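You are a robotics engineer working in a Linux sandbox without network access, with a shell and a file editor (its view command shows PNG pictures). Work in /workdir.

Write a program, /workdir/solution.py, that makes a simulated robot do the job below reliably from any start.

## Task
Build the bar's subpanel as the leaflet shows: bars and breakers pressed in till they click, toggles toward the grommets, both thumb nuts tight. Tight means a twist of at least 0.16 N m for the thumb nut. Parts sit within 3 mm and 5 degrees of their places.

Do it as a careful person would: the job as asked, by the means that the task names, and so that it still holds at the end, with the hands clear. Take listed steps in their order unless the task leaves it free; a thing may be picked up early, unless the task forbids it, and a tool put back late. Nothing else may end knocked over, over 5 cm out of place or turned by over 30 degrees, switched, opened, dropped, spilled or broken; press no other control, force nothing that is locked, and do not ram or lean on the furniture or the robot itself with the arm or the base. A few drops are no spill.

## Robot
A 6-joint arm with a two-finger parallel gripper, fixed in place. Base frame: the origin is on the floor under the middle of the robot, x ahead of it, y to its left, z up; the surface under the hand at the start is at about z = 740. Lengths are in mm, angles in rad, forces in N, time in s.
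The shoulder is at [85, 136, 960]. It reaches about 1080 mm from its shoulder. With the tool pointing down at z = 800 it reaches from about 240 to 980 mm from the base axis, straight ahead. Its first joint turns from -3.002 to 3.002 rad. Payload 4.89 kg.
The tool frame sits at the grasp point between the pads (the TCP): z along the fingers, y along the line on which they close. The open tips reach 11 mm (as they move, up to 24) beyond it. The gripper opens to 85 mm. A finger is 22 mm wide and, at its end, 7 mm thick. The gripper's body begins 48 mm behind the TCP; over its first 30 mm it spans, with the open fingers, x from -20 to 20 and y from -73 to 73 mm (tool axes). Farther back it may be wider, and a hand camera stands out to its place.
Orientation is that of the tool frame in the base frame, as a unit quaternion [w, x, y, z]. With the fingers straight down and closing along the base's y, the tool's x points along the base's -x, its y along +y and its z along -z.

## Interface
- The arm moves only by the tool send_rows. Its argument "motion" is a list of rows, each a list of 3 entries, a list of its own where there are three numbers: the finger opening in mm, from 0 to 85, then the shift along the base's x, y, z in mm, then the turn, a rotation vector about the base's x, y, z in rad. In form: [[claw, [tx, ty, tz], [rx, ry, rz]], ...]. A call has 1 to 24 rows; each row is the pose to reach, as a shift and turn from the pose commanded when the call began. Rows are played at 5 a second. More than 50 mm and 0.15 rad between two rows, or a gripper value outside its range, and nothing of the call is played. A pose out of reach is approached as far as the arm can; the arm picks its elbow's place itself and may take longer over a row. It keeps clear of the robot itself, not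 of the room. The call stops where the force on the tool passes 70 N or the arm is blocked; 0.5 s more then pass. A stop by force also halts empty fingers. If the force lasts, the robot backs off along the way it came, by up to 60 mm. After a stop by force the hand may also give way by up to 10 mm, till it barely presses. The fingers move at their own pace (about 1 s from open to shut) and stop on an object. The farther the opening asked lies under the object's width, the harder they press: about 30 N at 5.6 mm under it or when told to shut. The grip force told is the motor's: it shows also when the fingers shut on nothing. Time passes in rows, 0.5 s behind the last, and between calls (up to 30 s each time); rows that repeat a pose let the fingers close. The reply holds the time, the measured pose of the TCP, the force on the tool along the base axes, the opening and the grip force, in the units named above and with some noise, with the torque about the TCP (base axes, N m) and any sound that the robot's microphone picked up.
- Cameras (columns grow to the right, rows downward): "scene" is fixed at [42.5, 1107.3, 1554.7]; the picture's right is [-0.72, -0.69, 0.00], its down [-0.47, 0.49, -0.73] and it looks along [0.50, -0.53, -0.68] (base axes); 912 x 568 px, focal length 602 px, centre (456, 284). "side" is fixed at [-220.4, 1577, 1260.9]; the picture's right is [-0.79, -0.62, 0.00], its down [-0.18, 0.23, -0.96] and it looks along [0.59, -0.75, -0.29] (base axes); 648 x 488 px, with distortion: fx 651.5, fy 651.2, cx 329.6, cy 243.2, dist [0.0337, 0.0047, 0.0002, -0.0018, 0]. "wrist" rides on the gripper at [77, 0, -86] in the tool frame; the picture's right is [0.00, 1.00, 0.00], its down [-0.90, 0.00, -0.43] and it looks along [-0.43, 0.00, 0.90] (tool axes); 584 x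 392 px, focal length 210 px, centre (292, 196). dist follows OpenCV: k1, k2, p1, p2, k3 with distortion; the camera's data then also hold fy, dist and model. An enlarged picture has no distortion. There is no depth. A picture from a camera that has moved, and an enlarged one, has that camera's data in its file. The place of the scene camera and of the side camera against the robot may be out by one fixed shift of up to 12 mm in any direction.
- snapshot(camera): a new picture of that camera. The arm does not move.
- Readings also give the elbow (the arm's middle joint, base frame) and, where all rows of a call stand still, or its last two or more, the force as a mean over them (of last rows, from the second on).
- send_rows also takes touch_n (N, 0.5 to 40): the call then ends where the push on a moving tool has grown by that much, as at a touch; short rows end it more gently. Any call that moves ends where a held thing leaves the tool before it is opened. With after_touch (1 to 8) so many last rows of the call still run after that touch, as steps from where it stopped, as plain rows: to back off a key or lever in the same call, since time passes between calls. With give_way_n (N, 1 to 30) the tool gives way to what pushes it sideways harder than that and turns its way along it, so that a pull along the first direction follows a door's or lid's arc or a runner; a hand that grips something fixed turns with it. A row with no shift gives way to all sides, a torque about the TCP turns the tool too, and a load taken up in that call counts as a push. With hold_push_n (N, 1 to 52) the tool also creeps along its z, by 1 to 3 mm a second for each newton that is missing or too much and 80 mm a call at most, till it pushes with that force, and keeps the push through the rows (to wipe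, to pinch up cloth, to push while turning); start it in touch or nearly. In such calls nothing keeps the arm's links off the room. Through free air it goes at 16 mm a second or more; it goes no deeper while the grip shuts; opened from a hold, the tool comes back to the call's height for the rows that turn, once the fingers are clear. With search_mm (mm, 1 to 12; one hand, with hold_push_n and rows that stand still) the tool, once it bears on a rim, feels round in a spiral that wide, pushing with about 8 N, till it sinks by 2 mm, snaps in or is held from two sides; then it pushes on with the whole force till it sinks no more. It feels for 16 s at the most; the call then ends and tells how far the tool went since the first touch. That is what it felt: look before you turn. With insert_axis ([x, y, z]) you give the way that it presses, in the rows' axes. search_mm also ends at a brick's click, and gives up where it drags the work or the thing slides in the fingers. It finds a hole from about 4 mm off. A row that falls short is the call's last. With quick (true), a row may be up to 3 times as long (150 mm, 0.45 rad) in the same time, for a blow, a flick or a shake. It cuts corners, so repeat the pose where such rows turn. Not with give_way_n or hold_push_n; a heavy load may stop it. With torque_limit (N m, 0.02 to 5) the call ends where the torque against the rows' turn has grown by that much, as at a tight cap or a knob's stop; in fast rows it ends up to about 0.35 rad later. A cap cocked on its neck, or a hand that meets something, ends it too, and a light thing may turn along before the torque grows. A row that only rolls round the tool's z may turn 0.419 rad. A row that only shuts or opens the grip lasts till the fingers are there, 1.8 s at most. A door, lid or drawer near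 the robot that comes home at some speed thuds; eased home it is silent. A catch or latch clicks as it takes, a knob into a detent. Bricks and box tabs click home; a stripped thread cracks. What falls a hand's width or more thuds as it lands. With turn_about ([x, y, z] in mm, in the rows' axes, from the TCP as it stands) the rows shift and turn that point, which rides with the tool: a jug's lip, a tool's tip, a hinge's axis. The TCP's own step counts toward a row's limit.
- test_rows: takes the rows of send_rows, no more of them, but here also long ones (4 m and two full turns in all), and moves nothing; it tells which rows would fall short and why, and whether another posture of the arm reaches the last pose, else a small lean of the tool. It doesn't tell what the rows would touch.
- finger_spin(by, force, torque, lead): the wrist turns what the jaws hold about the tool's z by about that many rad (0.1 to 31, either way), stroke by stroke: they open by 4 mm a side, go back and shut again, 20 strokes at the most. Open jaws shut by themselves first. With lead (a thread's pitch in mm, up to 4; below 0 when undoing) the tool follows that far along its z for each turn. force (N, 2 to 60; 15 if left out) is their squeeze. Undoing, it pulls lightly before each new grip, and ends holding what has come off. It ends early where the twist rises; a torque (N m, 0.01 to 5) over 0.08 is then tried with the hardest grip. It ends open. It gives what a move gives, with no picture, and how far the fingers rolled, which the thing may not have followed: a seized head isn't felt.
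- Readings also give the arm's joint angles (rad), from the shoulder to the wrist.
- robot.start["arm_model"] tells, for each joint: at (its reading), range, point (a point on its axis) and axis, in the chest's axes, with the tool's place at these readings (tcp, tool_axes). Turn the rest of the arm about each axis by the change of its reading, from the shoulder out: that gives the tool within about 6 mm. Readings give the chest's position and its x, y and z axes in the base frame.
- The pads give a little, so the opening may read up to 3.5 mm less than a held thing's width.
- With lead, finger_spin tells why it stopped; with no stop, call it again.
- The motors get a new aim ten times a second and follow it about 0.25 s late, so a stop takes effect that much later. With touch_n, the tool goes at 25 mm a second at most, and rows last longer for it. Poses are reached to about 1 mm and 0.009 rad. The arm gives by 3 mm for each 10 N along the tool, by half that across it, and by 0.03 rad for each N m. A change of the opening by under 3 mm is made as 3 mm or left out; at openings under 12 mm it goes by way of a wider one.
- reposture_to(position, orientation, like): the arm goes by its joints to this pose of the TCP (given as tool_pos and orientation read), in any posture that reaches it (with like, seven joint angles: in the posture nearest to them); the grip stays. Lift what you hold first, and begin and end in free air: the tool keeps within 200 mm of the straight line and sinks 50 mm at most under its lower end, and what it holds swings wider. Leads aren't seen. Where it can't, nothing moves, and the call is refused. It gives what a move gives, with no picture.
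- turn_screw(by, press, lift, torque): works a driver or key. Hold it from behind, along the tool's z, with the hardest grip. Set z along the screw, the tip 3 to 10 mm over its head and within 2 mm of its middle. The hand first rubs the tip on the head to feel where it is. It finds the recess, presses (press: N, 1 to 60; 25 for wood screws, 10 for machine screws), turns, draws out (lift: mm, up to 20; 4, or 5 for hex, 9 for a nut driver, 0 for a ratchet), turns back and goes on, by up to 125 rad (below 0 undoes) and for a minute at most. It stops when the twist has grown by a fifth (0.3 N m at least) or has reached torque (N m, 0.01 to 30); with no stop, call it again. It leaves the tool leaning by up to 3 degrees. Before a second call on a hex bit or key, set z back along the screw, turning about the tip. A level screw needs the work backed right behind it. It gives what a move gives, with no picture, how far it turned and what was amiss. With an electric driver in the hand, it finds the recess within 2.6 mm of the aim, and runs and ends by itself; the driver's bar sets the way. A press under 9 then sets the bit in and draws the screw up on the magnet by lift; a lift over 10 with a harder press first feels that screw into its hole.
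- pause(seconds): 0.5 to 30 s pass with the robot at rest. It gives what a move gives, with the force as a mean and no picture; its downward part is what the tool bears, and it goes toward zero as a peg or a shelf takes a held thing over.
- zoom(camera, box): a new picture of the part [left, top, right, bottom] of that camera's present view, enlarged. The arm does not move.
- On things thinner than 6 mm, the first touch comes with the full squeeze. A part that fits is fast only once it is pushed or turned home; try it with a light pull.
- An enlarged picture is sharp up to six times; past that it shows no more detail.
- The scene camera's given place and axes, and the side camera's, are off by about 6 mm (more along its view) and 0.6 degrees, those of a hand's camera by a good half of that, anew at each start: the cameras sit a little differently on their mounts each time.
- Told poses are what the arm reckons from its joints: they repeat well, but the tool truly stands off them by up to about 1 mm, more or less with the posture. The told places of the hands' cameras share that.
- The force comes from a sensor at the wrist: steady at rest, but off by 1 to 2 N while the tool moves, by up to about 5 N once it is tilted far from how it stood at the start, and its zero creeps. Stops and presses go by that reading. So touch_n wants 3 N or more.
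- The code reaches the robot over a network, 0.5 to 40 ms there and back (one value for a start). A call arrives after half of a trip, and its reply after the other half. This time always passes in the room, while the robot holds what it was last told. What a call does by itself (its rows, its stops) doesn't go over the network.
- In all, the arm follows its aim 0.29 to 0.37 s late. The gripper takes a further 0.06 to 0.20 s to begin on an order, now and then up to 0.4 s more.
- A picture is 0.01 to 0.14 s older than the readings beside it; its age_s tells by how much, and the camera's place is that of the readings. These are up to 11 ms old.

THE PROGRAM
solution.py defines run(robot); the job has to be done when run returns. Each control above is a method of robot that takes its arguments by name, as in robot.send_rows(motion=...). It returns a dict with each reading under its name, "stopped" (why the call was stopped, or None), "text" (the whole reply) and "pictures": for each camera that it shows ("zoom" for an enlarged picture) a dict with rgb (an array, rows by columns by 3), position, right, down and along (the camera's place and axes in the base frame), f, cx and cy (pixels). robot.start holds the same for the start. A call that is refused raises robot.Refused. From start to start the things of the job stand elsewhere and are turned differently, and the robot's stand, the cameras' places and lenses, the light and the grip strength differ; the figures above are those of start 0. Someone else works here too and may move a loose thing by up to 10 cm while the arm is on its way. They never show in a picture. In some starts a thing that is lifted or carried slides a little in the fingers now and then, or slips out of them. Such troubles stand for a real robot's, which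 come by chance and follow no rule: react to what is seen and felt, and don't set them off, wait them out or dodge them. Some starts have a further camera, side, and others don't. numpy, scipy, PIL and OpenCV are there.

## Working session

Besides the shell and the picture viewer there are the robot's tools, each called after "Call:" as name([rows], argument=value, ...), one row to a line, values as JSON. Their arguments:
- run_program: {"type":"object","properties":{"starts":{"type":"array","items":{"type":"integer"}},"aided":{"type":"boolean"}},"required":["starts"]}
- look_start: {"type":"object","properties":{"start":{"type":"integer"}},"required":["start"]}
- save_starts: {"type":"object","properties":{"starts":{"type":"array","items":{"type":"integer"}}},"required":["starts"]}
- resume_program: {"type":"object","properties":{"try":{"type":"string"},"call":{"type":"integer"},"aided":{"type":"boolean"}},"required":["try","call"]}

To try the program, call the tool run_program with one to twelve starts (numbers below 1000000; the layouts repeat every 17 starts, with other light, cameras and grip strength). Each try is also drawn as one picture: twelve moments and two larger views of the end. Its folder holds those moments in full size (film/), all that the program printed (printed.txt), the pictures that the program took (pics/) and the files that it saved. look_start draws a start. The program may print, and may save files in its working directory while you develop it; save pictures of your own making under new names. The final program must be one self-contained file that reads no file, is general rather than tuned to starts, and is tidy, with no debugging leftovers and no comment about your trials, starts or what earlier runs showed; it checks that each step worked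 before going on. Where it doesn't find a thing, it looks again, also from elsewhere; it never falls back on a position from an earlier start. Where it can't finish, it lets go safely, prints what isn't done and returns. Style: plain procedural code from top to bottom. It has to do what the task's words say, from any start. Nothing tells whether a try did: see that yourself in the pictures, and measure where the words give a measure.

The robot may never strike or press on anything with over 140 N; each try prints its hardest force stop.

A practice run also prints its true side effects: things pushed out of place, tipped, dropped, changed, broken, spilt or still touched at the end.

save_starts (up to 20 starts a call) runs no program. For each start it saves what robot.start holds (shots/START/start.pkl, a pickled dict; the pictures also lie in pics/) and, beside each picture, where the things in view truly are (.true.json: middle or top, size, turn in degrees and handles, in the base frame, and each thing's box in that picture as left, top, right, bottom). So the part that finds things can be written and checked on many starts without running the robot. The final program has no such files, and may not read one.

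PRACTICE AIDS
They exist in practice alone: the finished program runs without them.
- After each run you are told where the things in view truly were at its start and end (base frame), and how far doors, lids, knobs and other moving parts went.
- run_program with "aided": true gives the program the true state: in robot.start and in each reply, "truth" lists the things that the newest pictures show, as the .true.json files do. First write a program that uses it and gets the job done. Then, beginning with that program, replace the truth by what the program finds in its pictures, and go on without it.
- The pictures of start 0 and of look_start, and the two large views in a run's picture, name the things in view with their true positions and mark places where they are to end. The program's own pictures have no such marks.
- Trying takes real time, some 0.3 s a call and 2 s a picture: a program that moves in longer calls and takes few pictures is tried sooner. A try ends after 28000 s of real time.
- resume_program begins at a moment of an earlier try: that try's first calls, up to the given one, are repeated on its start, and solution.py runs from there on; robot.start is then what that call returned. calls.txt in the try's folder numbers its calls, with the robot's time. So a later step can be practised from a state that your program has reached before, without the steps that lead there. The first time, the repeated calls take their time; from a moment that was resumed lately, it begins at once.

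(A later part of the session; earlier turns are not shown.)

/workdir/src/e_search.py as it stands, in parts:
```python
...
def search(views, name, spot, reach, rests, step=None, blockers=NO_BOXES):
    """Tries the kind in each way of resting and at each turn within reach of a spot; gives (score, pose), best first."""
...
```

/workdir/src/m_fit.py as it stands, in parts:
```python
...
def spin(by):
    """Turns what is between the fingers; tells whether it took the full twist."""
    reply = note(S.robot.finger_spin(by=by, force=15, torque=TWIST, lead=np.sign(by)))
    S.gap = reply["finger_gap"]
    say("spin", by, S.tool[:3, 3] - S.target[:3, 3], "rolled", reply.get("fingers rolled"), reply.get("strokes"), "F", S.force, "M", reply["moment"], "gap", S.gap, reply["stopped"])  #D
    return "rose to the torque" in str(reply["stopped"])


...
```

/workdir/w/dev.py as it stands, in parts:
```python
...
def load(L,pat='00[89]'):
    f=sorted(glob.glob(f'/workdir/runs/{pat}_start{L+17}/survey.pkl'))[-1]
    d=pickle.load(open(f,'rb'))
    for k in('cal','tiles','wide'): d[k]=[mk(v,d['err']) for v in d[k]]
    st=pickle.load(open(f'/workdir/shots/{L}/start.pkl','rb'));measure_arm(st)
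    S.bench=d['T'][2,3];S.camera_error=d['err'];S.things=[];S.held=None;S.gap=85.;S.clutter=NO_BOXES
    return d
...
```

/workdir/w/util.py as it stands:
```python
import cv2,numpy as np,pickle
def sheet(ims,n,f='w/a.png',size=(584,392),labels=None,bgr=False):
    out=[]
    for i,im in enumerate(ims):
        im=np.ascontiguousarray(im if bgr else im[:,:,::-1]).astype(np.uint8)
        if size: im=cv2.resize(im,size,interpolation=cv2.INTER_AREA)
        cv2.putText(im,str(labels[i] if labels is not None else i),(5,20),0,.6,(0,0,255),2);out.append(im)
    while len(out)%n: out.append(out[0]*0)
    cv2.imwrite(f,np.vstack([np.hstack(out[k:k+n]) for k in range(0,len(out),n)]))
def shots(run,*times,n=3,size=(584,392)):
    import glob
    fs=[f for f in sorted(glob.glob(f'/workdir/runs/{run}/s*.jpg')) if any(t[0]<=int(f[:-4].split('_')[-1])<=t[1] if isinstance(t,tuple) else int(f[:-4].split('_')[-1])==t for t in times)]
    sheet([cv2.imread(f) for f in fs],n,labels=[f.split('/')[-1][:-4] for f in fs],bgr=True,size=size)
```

```bash
cd /workdir && f(){ awk -v a=$2 -v b=$3 '{t=$1+0} t>=a && t<=b' runs/015_start$1/log.txt | grep -v -E " box |recheck" | cut -c1-130 | sed 's/stopped in row.*//'; }; echo 36; f 36 150 245; echo 48; f 48 150 330; echo 49; f 49 380 500
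```

```text
36
150s held 0.97 (0.6 1.4 0.6 0.1 4.6 -0.1)
158s down True -0.63 (0.7 0.7 0.6) 54
165s take bar 53.6 0.71 (-0.6 -0.5 -0 0 0 -0.4) lean 0.11 
172s shut 54 29.6 (1 0.95 3.26)
185s held 0.67 (0 0.4 4.8 -0.1 -0.1 -0)
188s held 0.75 (-8.1 0.5 4.2 0.1 -31.3 -0.1)
197s feel dz 1.35 dxy (0.24 -0.7) F (0.7 -0.3 0.2) gap 54 
199s push dz -0.55 dxy (-0.46 -1.7) F (0.86 -3.51 3.1) gap 54 None
201s push dz -1.85 dxy (-0.16 -2) F (0.15 -5.15 7.55) gap 54 None
203s push dz -1.95 dxy (-0.16 -2) F (-0.35 -4.45 9.75) gap 54 None
205s eased dz -1.85 dxy (-0.16 -2.1) F (1.02 -5.87 3.2) gap 54 None
209s inspect bar 0.62 (-49.88 60.67 39.01) 0.07
217s tips dz -7.43 dxy (-0.12 -0.43) F (0.4 0.1 1.2) gap 0 None
218s press dz -8.23 dxy (-0.12 -0.53) F (-2.14 4.07 14.22) gap 0 None
220s press dz -8.43 dxy (-0.12 -0.43) F (-4.87 7.94 29.34) gap 0 None
222s press dz -8.63 dxy (-0.12 -0.23) F (-8.04 12.5 45.34) gap 0 None
228s inspect bar 0.57 (-49.71 60.14 40.32) 1.02
228s SECURE bar 0.29 7.22 1.02 False
228s TROUBLE the bar did not click (673.1 -674.9 864.2) (-49.46 60.42 124.19) gap 70 None
244s seek bar ((0.64 (672.71 -686.8 779.4)) (0.63 (672.88 -686.93 780.48)) (0.62 (672.88 -685.9 783.79)))
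244s TROUBLE there is no room to take the bar (670.3 -626.1 1040.8) (-46.73 11.62 300.79) gap 70 None
48
153s shut 54 32 (-0.05 0.67 -0.14)
166s held 0.79 (-0.6 0.8 -0.2 0.2 0.2 -0.3)
170s held 0.87 (-0.6 -0.1 -0.1 -0.1 -0.7 -0)
177s feel dz 2.5 dxy (0.35 0.44) F (0.1 1 0.4) gap 54 
178s push dz 2.3 dxy (0.45 0.44) F (-0.65 0.21 3.91) gap 54 None
180s push dz 2.1 dxy (0.55 0.44) F (-2 -0.3 8.8) gap 54 None
182s push dz 2.1 dxy (0.65 0.34) F (-2.02 -0.43 9.52) gap 54 None
184s eased dz 2.5 dxy (0.35 0.24) F (0.22 0.45 3.01) gap 54 None
188s inspect bar 0.84 (-49.97 59.39 36.72) 0.27
194s tips dz -1.83 dxy (-0 -0.15) F (0.2 0.3 -0.1) gap 0 
196s press dz -2.03 dxy (-0.2 -0.15) F (-4.11 -1.29 14.84) gap 0 None
198s press dz -2.13 dxy (-0.2 -0.25) F (-8.93 -3.27 29.15) gap 0 None
199s press dz -2.23 dxy (-0.4 -0.25) F (-14.77 -5.37 44.83) gap 0 None
206s inspect bar 0.81 (-49.93 59.27 36.95) 0.84
206s SECURE bar 0.83 3.85 0.86 False
206s TROUBLE the bar did not click (883.5 424.5 867.8) (-49.88 67.64 127.73) gap 70 None
226s tips dz -2.86 dxy (0.14 0.65) F (-0.1 0.8 0.2) gap 0 
228s press dz -3.06 dxy (-0.06 0.65) F (-4.87 -1.35 14.61) gap 0 None
230s press dz -3.16 dxy (-0.16 0.65) F (-9.54 -3.26 29.38) gap 0 None
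232s press dz -3.26 dxy (-0.36 0.65) F (-14.7 -5.46 44.61) gap 0 None
238s inspect bar 0.82 (-49.94 59.34 36.76) 0.99
238s SECURE bar 0.76 3.66 1.03 False
238s TROUBLE the bar did not click (883.6 425.2 868.3) (-50.59 67.74 128.23) gap 70 None
252s take bar 53.6 0.76 (-0.2 0.7 -0.2 -0 0 0.6) lean 6.8 
257s shut 54 32.4 (-0.22 -0.06 -0.5)
261s held 0.78 (-1 0.9 1.6 -0.1 1.4 0)
265s held 0.87 (-0.2 -0.1 -0.3 -0.1 -1.8 0)
272s feel dz 2.51 dxy (0.4 0.24) F (-0.2 0.8 0.5) gap 54 
274s push dz 2.31 dxy (0.5 0.24) F (-0.64 0.72 4.21) gap 54 None
276s push dz 2.11 dxy (0.5 0.34) F (-1.31 0.43 8.66) gap 54 None
278s push dz 2.11 dxy (0.5 0.34) F (-1.41 0.42 9.53) gap 54 None
280s eased dz 2.41 dxy (0.4 0.24) F (-0.25 0.88 3.16) gap 54 None
284s inspect bar 0.85 (-50.41 60.77 34.65) 0.31
294s tips dz -1.85 dxy (0.25 0.52) F (0.3 0.2 0.8) gap 0 
296s press dz -2.85 dxy (0.45 0.22) F (-2.29 0.19 13.95) gap 0 None
298s HEARD snap
298s press dz -3.75 dxy (0.25 0.12) F (-5.97 -0.76 28.86) gap 0 None
304s inspect bar 0.87 (-50.89 60.15 33.27) 1.71
304s SECURE bar 0.89 0.17 1.78 True
311s take bar 16.6 0.83 (-0.5 0.9 -0 -0.1 0.1 -0.2) lean 15.03 
320s shut 16.8 32.7 (0.12 0.71 -0.29)
326s held 0.93 (1.9 2 -1.5 0.1 0.8 0.2)
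49
385s take bar 53.6 0.62 (-1.8 0.1 0.1 0 0 -1.7) lean 0.41 
392s shut 53.9 40.1 (-0.35 -0.43 0.87)
403s held 0.8 (1 0 -1.8 0.1 -0.3 -0.1)
407s held 0.73 (-0.2 -0 0.1 -0.1 -1.1 0.1)
414s feel dz 2.77 dxy (0.23 0.04) F (-0.2 -0.7 1.1) gap 53.9 
416s push dz 2.77 dxy (0.23 0.04) F (-0.78 -0.82 3.63) gap 53.9 None
418s push dz 2.77 dxy (0.23 0.04) F (-1.87 -0.67 8.26) gap 53.9 None
420s push dz 2.77 dxy (0.23 0.04) F (-2.11 -0.62 9.2) gap 53.9 None
422s eased dz 2.77 dxy (0.13 0.14) F (-0.35 -0.86 2.16) gap 53.9 None
426s inspect bar 0.79 (50.4 60.08 35.45) 0.27
432s tips dz -3.72 dxy (-0.46 -0.41) F (-1.2 -0.3 4.2) gap 0 None
434s press dz -3.82 dxy (-0.36 -0.31) F (-4.35 0.49 15.36) gap 0 None
436s press dz -3.92 dxy (-0.36 -0.31) F (-8.37 1.27 29.69) gap 0 None
438s press dz -3.92 dxy (-0.36 -0.31) F (-12.87 2.01 45) gap 0 None
444s inspect bar 0.78 (50.49 60.38 35.8) 0.76
444s SECURE bar 0.56 2.7 1 False
444s TROUBLE the bar did not click (918.2 -35.8 864.6) (50.18 60.3 124.74) gap 70 None
473s tips dz -4.92 dxy (-0.05 -0.01) F (1.5 0.2 2.9) gap 0 None
475s press dz -5.02 dxy (-0.05 -0.01) F (-3.83 0.23 15.74) gap 0 None
477s press dz -5.12 dxy (-0.05 -0.11) F (-7.88 0.81 29.61) gap 0 None
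478s press dz -5.12 dxy (-0.05 -0.11) F (-12.46 1.62 44.94) gap 0 None
485s inspect bar 0.8 (50.73 60.63 35.58) 0.93
485s SECURE bar 0.9 2.48 0.92 False
485s TROUBLE the bar did not click (918.3 -36.3 865) (50.46 60.73 125.14) gap 70.3 None
```

```bash
cd /workdir && cat > w/bars.py <<'E'
import glob,re,sys
for f in sorted(sum([glob.glob(f'/workdir/runs/{r}_start*/log.txt') for r in sys.argv[1:]],[])):
    L=open(f).read().split('\n');out=[]
    for i,l in enumerate(L):
        if ' tips ' in l and 'inspect bar' in ''.join(L[max(0,i-3):i])+('inspect bar' if 'seek bar' in L[i-1] or 'recheck' in L[i-1] else ''):
            j=next(k for k in range(i,len(L)) if 'inspect' in L[k])
            if 'inspect bar' not in L[j]: continue
            pre=[x for x in L[max(0,i-10):i] if ' feel ' in x or ' eased ' in x or 'inspect' in x]
            g=lambda x:re.sub(r' gap.*','',x.split(' ',1)[1]).replace('inspect bar','I').replace('dxy ','')
            pr=[x for x in L[i:j] if ' press ' in x]
            print(f.split('/')[-2][4:],l.split()[0],'OK ' if 'snap' in ''.join(L[i:j]) else 'BAD',' | '.join(re.sub(r' F .*','',g(x)) for x in pre if 'feel' not in x),'|| tips',l.split()[3],[x.split()[3] for x in pr],re.search(r'F \(.*?\)',pr[-1]).group(0),'||',g(L[j]))
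E
python3 w/bars.py 013 015
```

```text
start20 189s OK  eased dz 1.59 (-0.02 0.3) | I 0.85 (-50.04 59.8 34.76) 0.71 || tips -2.07 ['-2.57', '-3.57'] F (-4.05 4.33 29.37) || I 0.86 (-49.94 59.95 33.98) 0.73
start20 341s OK  eased dz 1.9 (0.27 -0.74) | I 0.99 (50.02 60.11 34.92) 0.43 || tips -1.95 ['-2.55', '-3.55'] F (-4.83 6.77 29.51) || I 0.98 (50.15 60.23 33.42) 0.49
start22 261s OK  eased dz 1.97 (0.09 -0.14) | I 0.89 (-49.95 59.46 33.95) 0.43 || tips -1.91 ['-3.01', '-3.81'] F (-5.12 5.17 29.16) || I 0.86 (-49.82 59.64 32.94) 0.56
start22 387s OK  eased dz 2.4 (0.3 -0.46) | I 0.98 (49.73 60.2 34.84) 0.78 || tips -2.79 ['-3.79', '-4.39'] F (-6.47 6.89 29.54) || I 0.96 (50.04 60.04 34.23) 0.39
start27 194s OK  eased dz 2 (-0.07 0.02) | I 0.87 (-49.67 59.95 35.14) 0.44 || tips -2.69 ['-3.49', '-4.29'] F (-4.13 6.63 29.27) || I 0.88 (-50.05 60.31 33.13) 0.74
start27 351s OK  eased dz 2.36 (0.28 -0.31) | I 0.93 (49.7 60.48 34.42) 0.67 || tips -1.88 ['-3.28'] F (-1.71 1.78 14.54) || I 0.99 (50.12 60.18 33.95) 0.59
start30 281s OK  eased dz 2.39 (0.03 -0.04) | I 0.83 (-50.27 59.94 36.21) 0.29 || tips -3.72 ['-4.12', '-5.22'] F (-4.07 -3.96 28.5) || I 0.77 (-49.91 59.41 35.96) 0.41
start30 413s OK  eased dz 2.06 (0.04 -0.08) | I 0.88 (50.05 60.84 37.29) 1.04 || tips -4.9 ['-6.2'] F (-2.2 -1.55 15.19) || I 0.86 (50.26 60.72 35.76) 1.25
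start34 690s OK  eased dz 3.21 (-0.12 0.53) | I 0.89 (-50.45 60.35 34.07) 1.53 || tips -1.48 ['-2.38', '-3.38'] F (-5.04 -4.28 28.72) || I 0.87 (-50.04 59.99 33.71) 1.18
start34 824s OK  eased dz 2.4 (0.42 0.54) | I 0.99 (49.73 60.34 34.14) 0.73 || tips -1.76 ['-2.46', '-3.46'] F (-7.26 -5.27 29.21) || I 0.99 (49.98 60.28 33.4) 0.45
start36 217s BAD eased dz -1.85 (-0.16 -2.1) | I 0.62 (-49.88 60.67 39.01) 0.07 || tips -7.43 ['-8.23', '-8.43', '-8.63'] F (-8.04 12.5 45.34) || I 0.57 (-49.71 60.14 40.32) 1.02
start38 235s OK  eased dz 2.16 (0.34 -0.42) | I 0.87 (-50.14 60.1 34.96) 1.15 || tips -2.59 ['-2.99', '-4.39'] F (-6.13 4.76 29.13) || I 0.9 (-50.08 60.04 33.69) 1.11
start38 335s OK  eased dz 2.36 (0.35 -0.45) | I 0.98 (50.27 60.41 33.91) 1.27 || tips -1.45 ['-2.15', '-2.95'] F (-5.93 5.07 29.24) || I 0.99 (49.95 60.5 32.73) 1.01
start39 227s OK  eased dz 1.68 (-0.07 0.1) | I 0.92 (-50.18 60.11 34.66) 0.18 || tips -2.46 ['-3.26', '-4.16'] F (-2.97 5.46 28.88) || I 0.95 (-50.75 60.04 33.08) 1.11
start39 354s OK  eased dz 1.58 (-0.21 -0.3) | I 0.98 (50.13 60.5 34.34) 0.78 || tips -1.82 ['-2.72', '-3.52'] F (-5.88 5.98 29.6) || I 0.98 (49.98 60.14 33.57) 0.92
start43 197s BAD eased dz 2.45 (0.11 0.01) | I 0.87 (-50.24 60.21 34.91) 0.21 || tips -2.03 ['-2.23', '-2.33', '-2.43'] F (-14.19 1.83 45.03) || I 0.91 (-50.17 60 35.14) 0.41
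start43 229s BAD I 0.91 (-50.17 60 35.14) 0.41 || tips -1.26 ['-1.36', '-1.56', '-1.66'] F (-16.05 2.38 45.08) || I 0.88 (-50.13 59.89 35.41) 0.65
start43 301s BAD eased dz 1.51 (-0.37 -0.04) | I 0.91 (-50.17 59.96 35.31) 0.39 || tips -2.34 ['-2.54', '-2.64', '-2.84'] F (-16.34 3.79 45.22) || I 0.91 (-50.11 60.03 35.65) 0.58
start43 345s BAD I 0.91 (-50.11 60.03 35.65) 0.58 || tips -0.62 ['-0.82', '-0.92', '-1.02'] F (-15.71 2.66 44.27) || I 0.92 (-50.02 59.7 34.59) 0.51
start43 422s BAD eased dz 1.71 (0.09 -0.09) | I 0.91 (-49.94 60.14 34.4) 0.18 || tips -1.73 ['-1.93', '-2.03', '-2.13'] F (-15.06 3.07 45.27) || I 0.9 (-49.51 60.33 35.77) 0.04
start43 460s OK  I 0.9 (-49.51 60.33 35.77) 0.04 || tips -4.27 ['-4.87', '-5.87'] F (-4.61 1.77 29.03) || I 0.95 (-49.28 60.16 35.21) 0.2
start43 598s OK  eased dz 2.73 (-0.21 -0.11) | I 0.89 (50.28 59.82 35.2) 0.22 || tips -2.37 ['-3.07', '-4.17'] F (-5.49 2.09 28.78) || I 0.96 (49.91 60.35 33.2) 0.22
start46 260s OK  eased dz 1.96 (-0.09 -0.24) | I 0.89 (-50.21 59.74 34.17) 0.12 || tips -1.24 ['-2.04', '-2.94'] F (-3.64 5.94 29.45) || I 0.85 (-49.76 59.65 33.07) 0.34
start46 412s OK  eased dz 1.54 (0.42 -0.08) | I 0.89 (50.32 60.16 34.77) 0.9 || tips -1.93 ['-2.43', '-3.43'] F (-1.91 3.65 29.09) || I 0.89 (50.29 59.36 32.45) 0.68
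start48 194s BAD eased dz 2.5 (0.35 0.24) | I 0.84 (-49.97 59.39 36.72) 0.27 || tips -1.83 ['-2.03', '-2.13', '-2.23'] F (-14.77 -5.37 44.83) || I 0.81 (-49.93 59.27 36.95) 0.84
start48 226s BAD I 0.84 (-49.97 59.39 36.72) 0.27 | I 0.81 (-49.93 59.27 36.95) 0.84 || tips -2.86 ['-3.06', '-3.16', '-3.26'] F (-14.7 -5.46 44.61) || I 0.82 (-49.94 59.34 36.76) 0.99
start48 294s OK  eased dz 2.41 (0.4 0.24) | I 0.85 (-50.41 60.77 34.65) 0.31 || tips -1.85 ['-2.85', '-3.75'] F (-5.97 -0.76 28.86) || I 0.87 (-50.89 60.15 33.27) 1.71
start48 417s OK  eased dz 2.27 (0.11 0.23) | I 0.94 (50.33 60.4 34.96) 0.54 || tips -2.15 ['-2.75', '-3.75'] F (-7.39 -1.18 29.1) || I 0.94 (50.21 60.21 34.27) 0.83
start49 201s OK  eased dz 2.58 (0.61 -0.53) | I 0.87 (-50.3 59.41 35.92) 0.42 || tips -3.52 ['-4.12', '-5.22'] F (-3.81 0.84 28.44) || I 0.88 (-50.03 60 34.24) 0.73
start49 432s BAD eased dz 2.77 (0.13 0.14) | I 0.79 (50.4 60.08 35.45) 0.27 || tips -3.72 ['-3.82', '-3.92', '-3.92'] F (-12.87 2.01 45) || I 0.78 (50.49 60.38 35.8) 0.76
start49 473s BAD I 0.78 (50.49 60.38 35.8) 0.76 || tips -4.92 ['-5.02', '-5.12', '-5.12'] F (-12.46 1.62 44.94) || I 0.8 (50.73 60.63 35.58) 0.93
start49 557s BAD eased dz 3.07 (0.13 -0.37) | I 0.76 (50.43 61.86 37.47) 1.51 || tips -5.74 ['-5.84', '-5.94', '-5.94'] F (-12.6 1.98 44.82) || I 0.77 (50.61 60.84 36.46) 1.23
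start49 597s BAD I 0.77 (50.61 60.84 36.46) 1.23 || tips -5.22 ['-5.32', '-5.42', '-5.42'] F (-12.47 1.73 44.83) || I 0.76 (50.57 60.57 35.91) 0.94
start49 688s BAD eased dz 3.04 (-0.1 0) | I 0.78 (49.95 60.2 35) 0.75 || tips -3.68 ['-3.78', '-3.88', '-3.88'] F (-12.94 2.41 44.89) || I 0.81 (49.9 60.61 35.86) 1.2
start49 729s BAD I 0.81 (49.9 60.61 35.86) 1.2 || tips -5.76 ['-5.86', '-5.96', '-5.96'] F (-12.34 1.58 45.03) || I 0.8 (49.98 60.78 35.49) 1.02
start49 802s BAD eased dz 3.11 (0.33 -0.14) | I 0.8 (50.31 60.03 35.82) 0.35 || tips -4.3 ['-4.4', '-4.5', '-4.5'] F (-12.92 2.05 45.06) || I 0.8 (50.32 60.39 35) 1.01
start49 842s BAD I 0.8 (50.32 60.39 35) 1.01 || tips -5.23 ['-5.33', '-5.43', '-5.43'] F (-12.93 2.29 45.38) || I 0.79 (50.24 60 36.25) 0.74
start49 929s BAD eased dz 3.05 (0.01 -0.06) | I 0.78 (50.21 60.48 35.63) 0.61 || tips -4.2 ['-4.3', '-4.4', '-4.4'] F (-12.76 1.93 45.37) || I 0.78 (50.27 60.64 35.98) 0.76
start49 971s BAD I 0.78 (50.27 60.64 35.98) 0.76 || tips -5.02 ['-5.12', '-5.22', '-5.22'] F (-12.04 2.16 44.87) || I 0.82 (51.51 60.69 33.91) 2.28
```

```bash
cd /workdir && grep -E "take bar|held|seek|found bar" runs/015_start49/log.txt | head -14 | cut -c1-110;  grep -E "take bar|held|seek|found bar" runs/015_start36/log.txt | cut -c1-110; ls runs/015_start49/s0[0-3]*.jpg | xargs -n1 basename | tr '\n' ' '; python3 - <<'E'
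import sys; sys.path.insert(0,'w')
from util import *
import glob
def g(r,*ts): return [f for f in sorted(glob.glob(f'runs/015_start{r}/s*.jpg')) if int(f[:-4].split('_')[-1]) in ts]
fs=g(49,385)+g(49,407)[:1]+g(49,444)[1:]+g(36,165)+g(36,185)[:1]+g(36,188)[:1]+g(36,228)[1:]+g(36,150)+sorted(glob.glob('runs/015_start36/s001*'))
sheet([cv2.imread(f) for f in fs],3,labels=[f[14:] for f in fs],bgr=True)
E
```

```text
84s found bar (0.68 0.67)
116s take bar 53.6 0.75 (0.4 0.2 0.2 0.1 -0.1 0.1) lean 37.59 
131s held 0.91 (-1.1 -0 0.4 -0.1 -1.6 0.3)
146s take bar 53.6 0.65 (0 0.8 0 -0 -0 0.1) lean 7.49 
169s held 0.8 (-0.5 -0.3 0.1 -0.2 1.9 0.2)
172s held 0.85 (0 -0.3 -0.4 0 -2.2 -0)
217s take bar 53.6 0.75 (0 -0.6 -0 -0 0.1 -0.1) lean 44.93 
233s TROUBLE the bar slipped out of the fingers (682.6 97.4 837.7) (123.52 -200.21 97.79) gap 13.3 stopped in 
258s seek bar ((0.74 (707.79 39.06 747.47)))
292s held 0.9 (-0.3 -0.4 0.5 0.1 0.4 0)
312s take bar 53.6 0.8 (0.3 0.2 -0.1 -0 0 0.3) lean 45.04 
329s held 0.89 (-1.7 -0.1 2.6 0.1 -1.4 -0)
350s take bar 53.6 0.68 (-1.2 1.4 0 0 0 -1.6) lean 37.39 
365s held 0.78 (-4.7 -0.4 5.7 0.2 -2.7 -0.2)
76s found bar (0.68 0.64)
106s take bar 53.6 0.77 (2.1 0.6 -0 0.1 0 0.3) lean 0.26 
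120s held 1 (0.6 2.3 0.1 0.1 0.8 -0.2)
135s take bar 53.6 0.79 (-0.2 -0.8 -0 0 0 0.3) lean 44.94 
150s held 0.97 (0.6 1.4 0.6 0.1 4.6 -0.1)
165s take bar 53.6 0.71 (-0.6 -0.5 -0 0 0 -0.4) lean 0.11 
185s held 0.67 (0 0.4 4.8 -0.1 -0.1 -0)
188s held 0.75 (-8.1 0.5 4.2 0.1 -31.3 -0.1)
244s seek bar ((0.64 (672.71 -686.8 779.4)) (0.63 (672.88 -686.93 780.48)) (0.62 (672.88 -685.9 783.79)))
s001_116.jpg s002_131.jpg s003_146.jpg s004_169.jpg s005_169.jpg s006_172.jpg s007_172.jpg s008_191.jpg s009_191.jpg s010_211.jpg s011_211.jpg s012_217.jpg s013_258.jpg s014_258.jpg s015_258.jpg s016_276.jpg s017_292.jpg s018_312.jpg s019_329.jpg s020_350.jpg s021_365.jpg s022_385.jpg s023_403.jpg s024_403.jpg s025_407.jpg s026_407.jpg s027_426.jpg s028_426.jpg s029_444.jpg s030_444.jpg s031_485.jpg s032_485.jpg s033_516.jpg s034_527.jpg s035_527.jpg s036_531.jpg s037_531.jpg s038_550.jpg s039_550.jpg 
```

View /workdir/w/a.png

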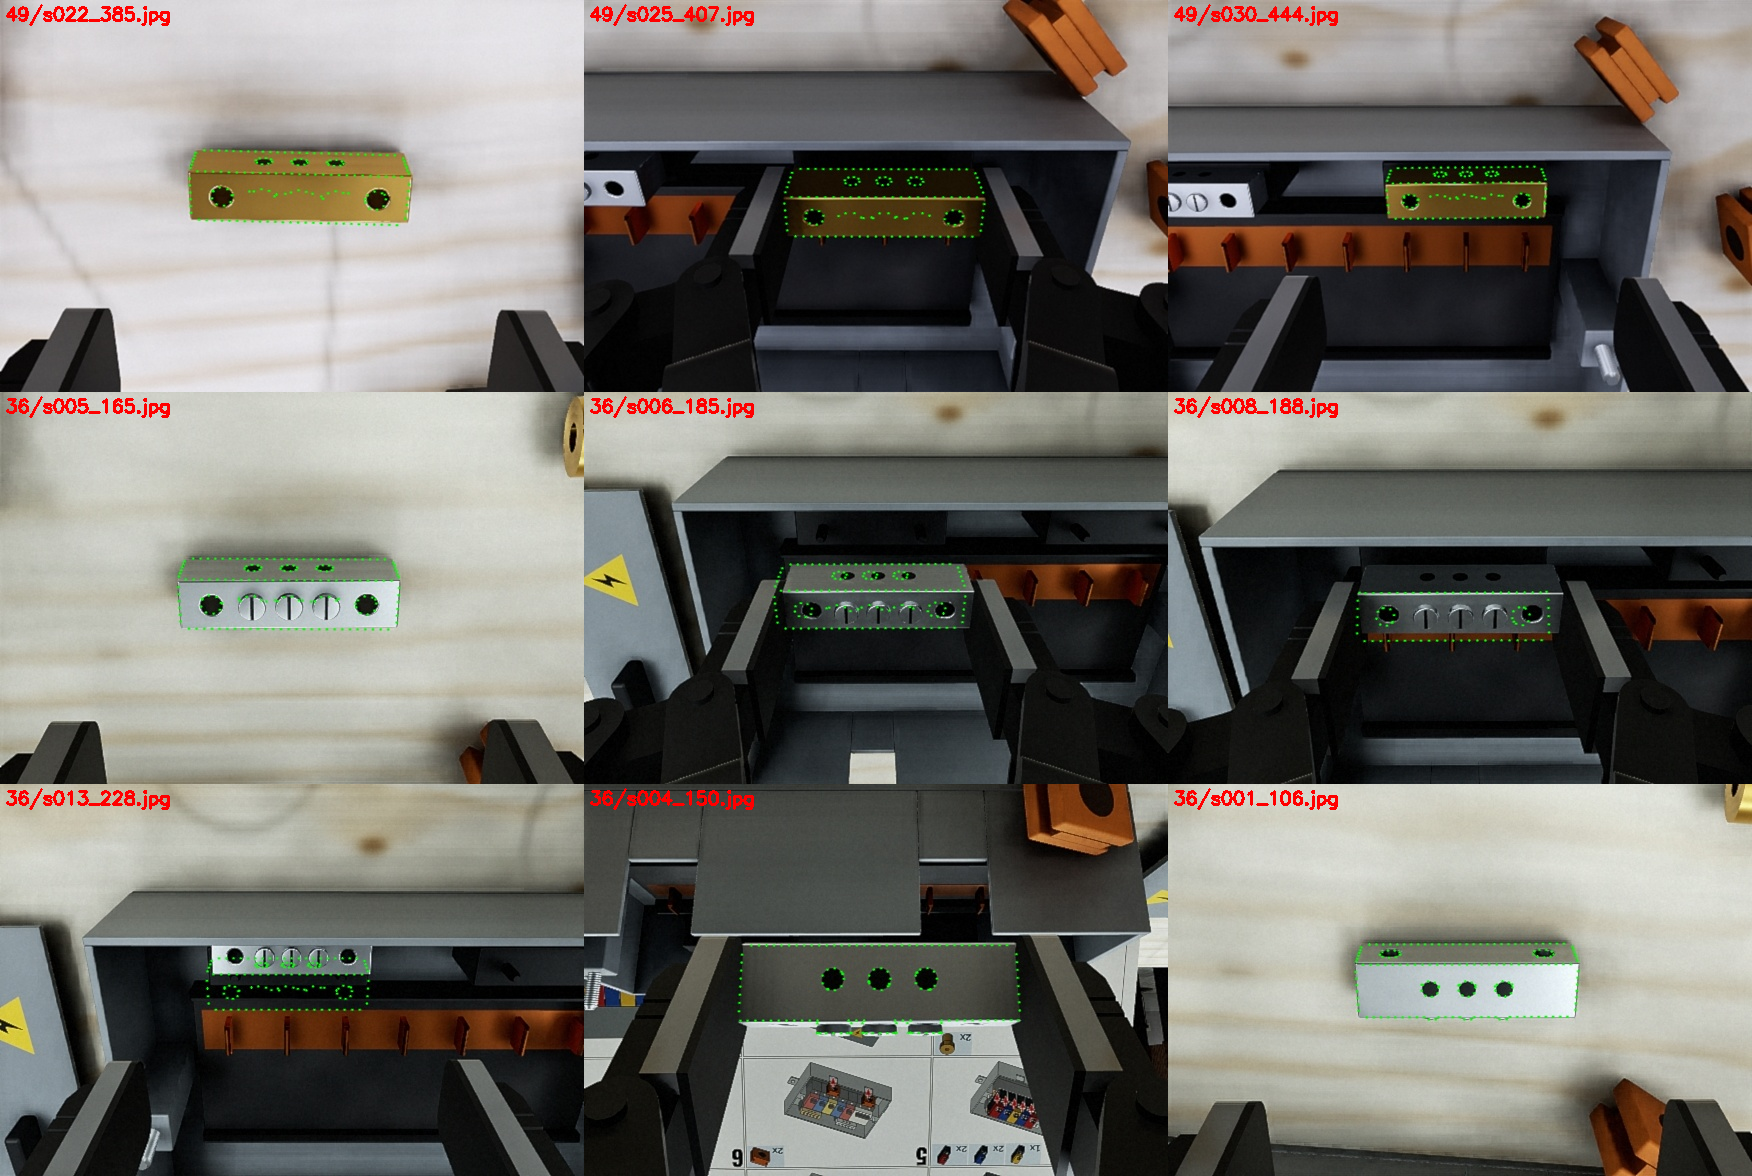

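```bash
cd /workdir
cat > w/bias.py <<'E'
import glob,re,sys,pickle,numpy as np
np.set_printoptions(precision=2,suppress=True)
for f in sorted(sum([glob.glob(f'/workdir/runs/{r}_start*/log.txt') for r in sys.argv[1:]],[])):
    L=[l for l in open(f).read().split('\n') if 'HEARD' not in l];v=[]
    for a,b in zip(L,L[1:]):
        if ' shut ' in a and ' held ' in b: v.append([float(x) for x in re.search(r'\((.*)\)',b).group(1).split()])
    if not v: continue
    d=f[:-8];calls=open(d+'/calls.txt').read().split('\n')
    print(d[-11:],len(v),'median',np.median(v,0),'mad',np.median(abs(v-np.median(v,0)),0),'err',pickle.load(open(d+'/state.pkl','rb'))['err']*[1,1,1,57,57,57])
E
python3 w/bias.py 013 015
```

```text
Traceback (most recent call last):
  File "/workdir/w/bias.py", line 6, in <module>
    if ' shut ' in a and ' held ' in b: v.append([float(x) for x in re.search(r'\((.*)\)',b).group(1).split()])
                                                  ~~~~~^^^
ValueError: could not convert string to float: '838.8)'
```

```bash
cd /workdir && sed -i "s/ and ' held ' in b:/ and b.split()[1:2]==['held']:/" w/bias.py && python3 w/bias.py 013 015
```

```text
013_start20 24 median [-0.35 -0.35  0.45 -0.05  0.15  0.  ] mad [0.25 0.15 0.4  0.05 0.35 0.1 ] err [-0.    1.6  -2.53 -0.1   0.04  0.01]
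013_start22 14 median [-0.25  0.3   0.35 -0.05 -0.05  0.1 ] mad [0.3  0.2  0.4  0.05 0.35 0.1 ] err [ 1.51  0.62  0.64 -0.05  0.06 -0.02]
013_start27 27 median [-0.2 -0.2  0.6 -0.1 -0.1  0. ] mad [0.5 0.4 0.5 0.1 0.3 0.1] err [ 0.73  1.38 -0.36  0.    0.14  0.04]
013_start30 14 median [ 0.05  0.45  0.1  -0.1  -0.3   0.2 ] mad [0.25 0.15 0.6  0.1  0.45 0.05] err [-0.49  0.73 -2.53  0.02  0.01 -0.01]
015_start34 37 median [-0.4  0.7  0.4  0.   0.   0.1] mad [0.4 0.3 0.4 0.1 0.6 0.1] err [-0.18  2.23 -1.42 -0.08  0.13  0.05]
015_start36 3 median [ 0.6  1.4  0.6  0.1  0.8 -0.1] mad [0.  0.9 0.5 0.  0.9 0.1] err [ 1.51 -1.64  4.22 -0.04  0.1   0.05]
015_start38 24 median [-0.25  0.4   0.3   0.    0.   -0.1 ] mad [0.3  0.3  0.5  0.15 0.4  0.1 ] err [-0.74 -2.02 -1.52  0.01 -0.06 -0.  ]
015_start39 23 median [-0.4  0.4  0.1  0.   0.1  0. ] mad [0.1 0.3 0.3 0.1 0.3 0.1] err [-2.17 -1.3  -0.56  0.08 -0.06 -0.01]
015_start43 20 median [-0.3   0.8   0.5   0.    0.   -0.05] mad [0.3  0.3  0.3  0.1  0.3  0.05] err [-1.31  2.99  1.89 -0.27 -0.16 -0.03]
015_start46 30 median [-0.2   0.4   0.55  0.1   0.05 -0.1 ] mad [0.45 0.3  0.45 0.1  0.35 0.1 ] err [ 0.49 -1.41 -3.16  0.11  0.03  0.01]
015_start48 25 median [-0.1  0.9  0.1  0.1  0.1  0.1] mad [0.5 0.3 0.6 0.1 0.3 0.1] err [-1.86  0.57 -1.75 -0.05 -0.08 -0.02]
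015_start49 29 median [-0.4 -0.1  0.1  0.   0.1  0. ] mad [0.4 0.1 0.4 0.1 0.4 0.1] err [-2.    0.24  2.92 -0.16 -0.15 -0.07]
```

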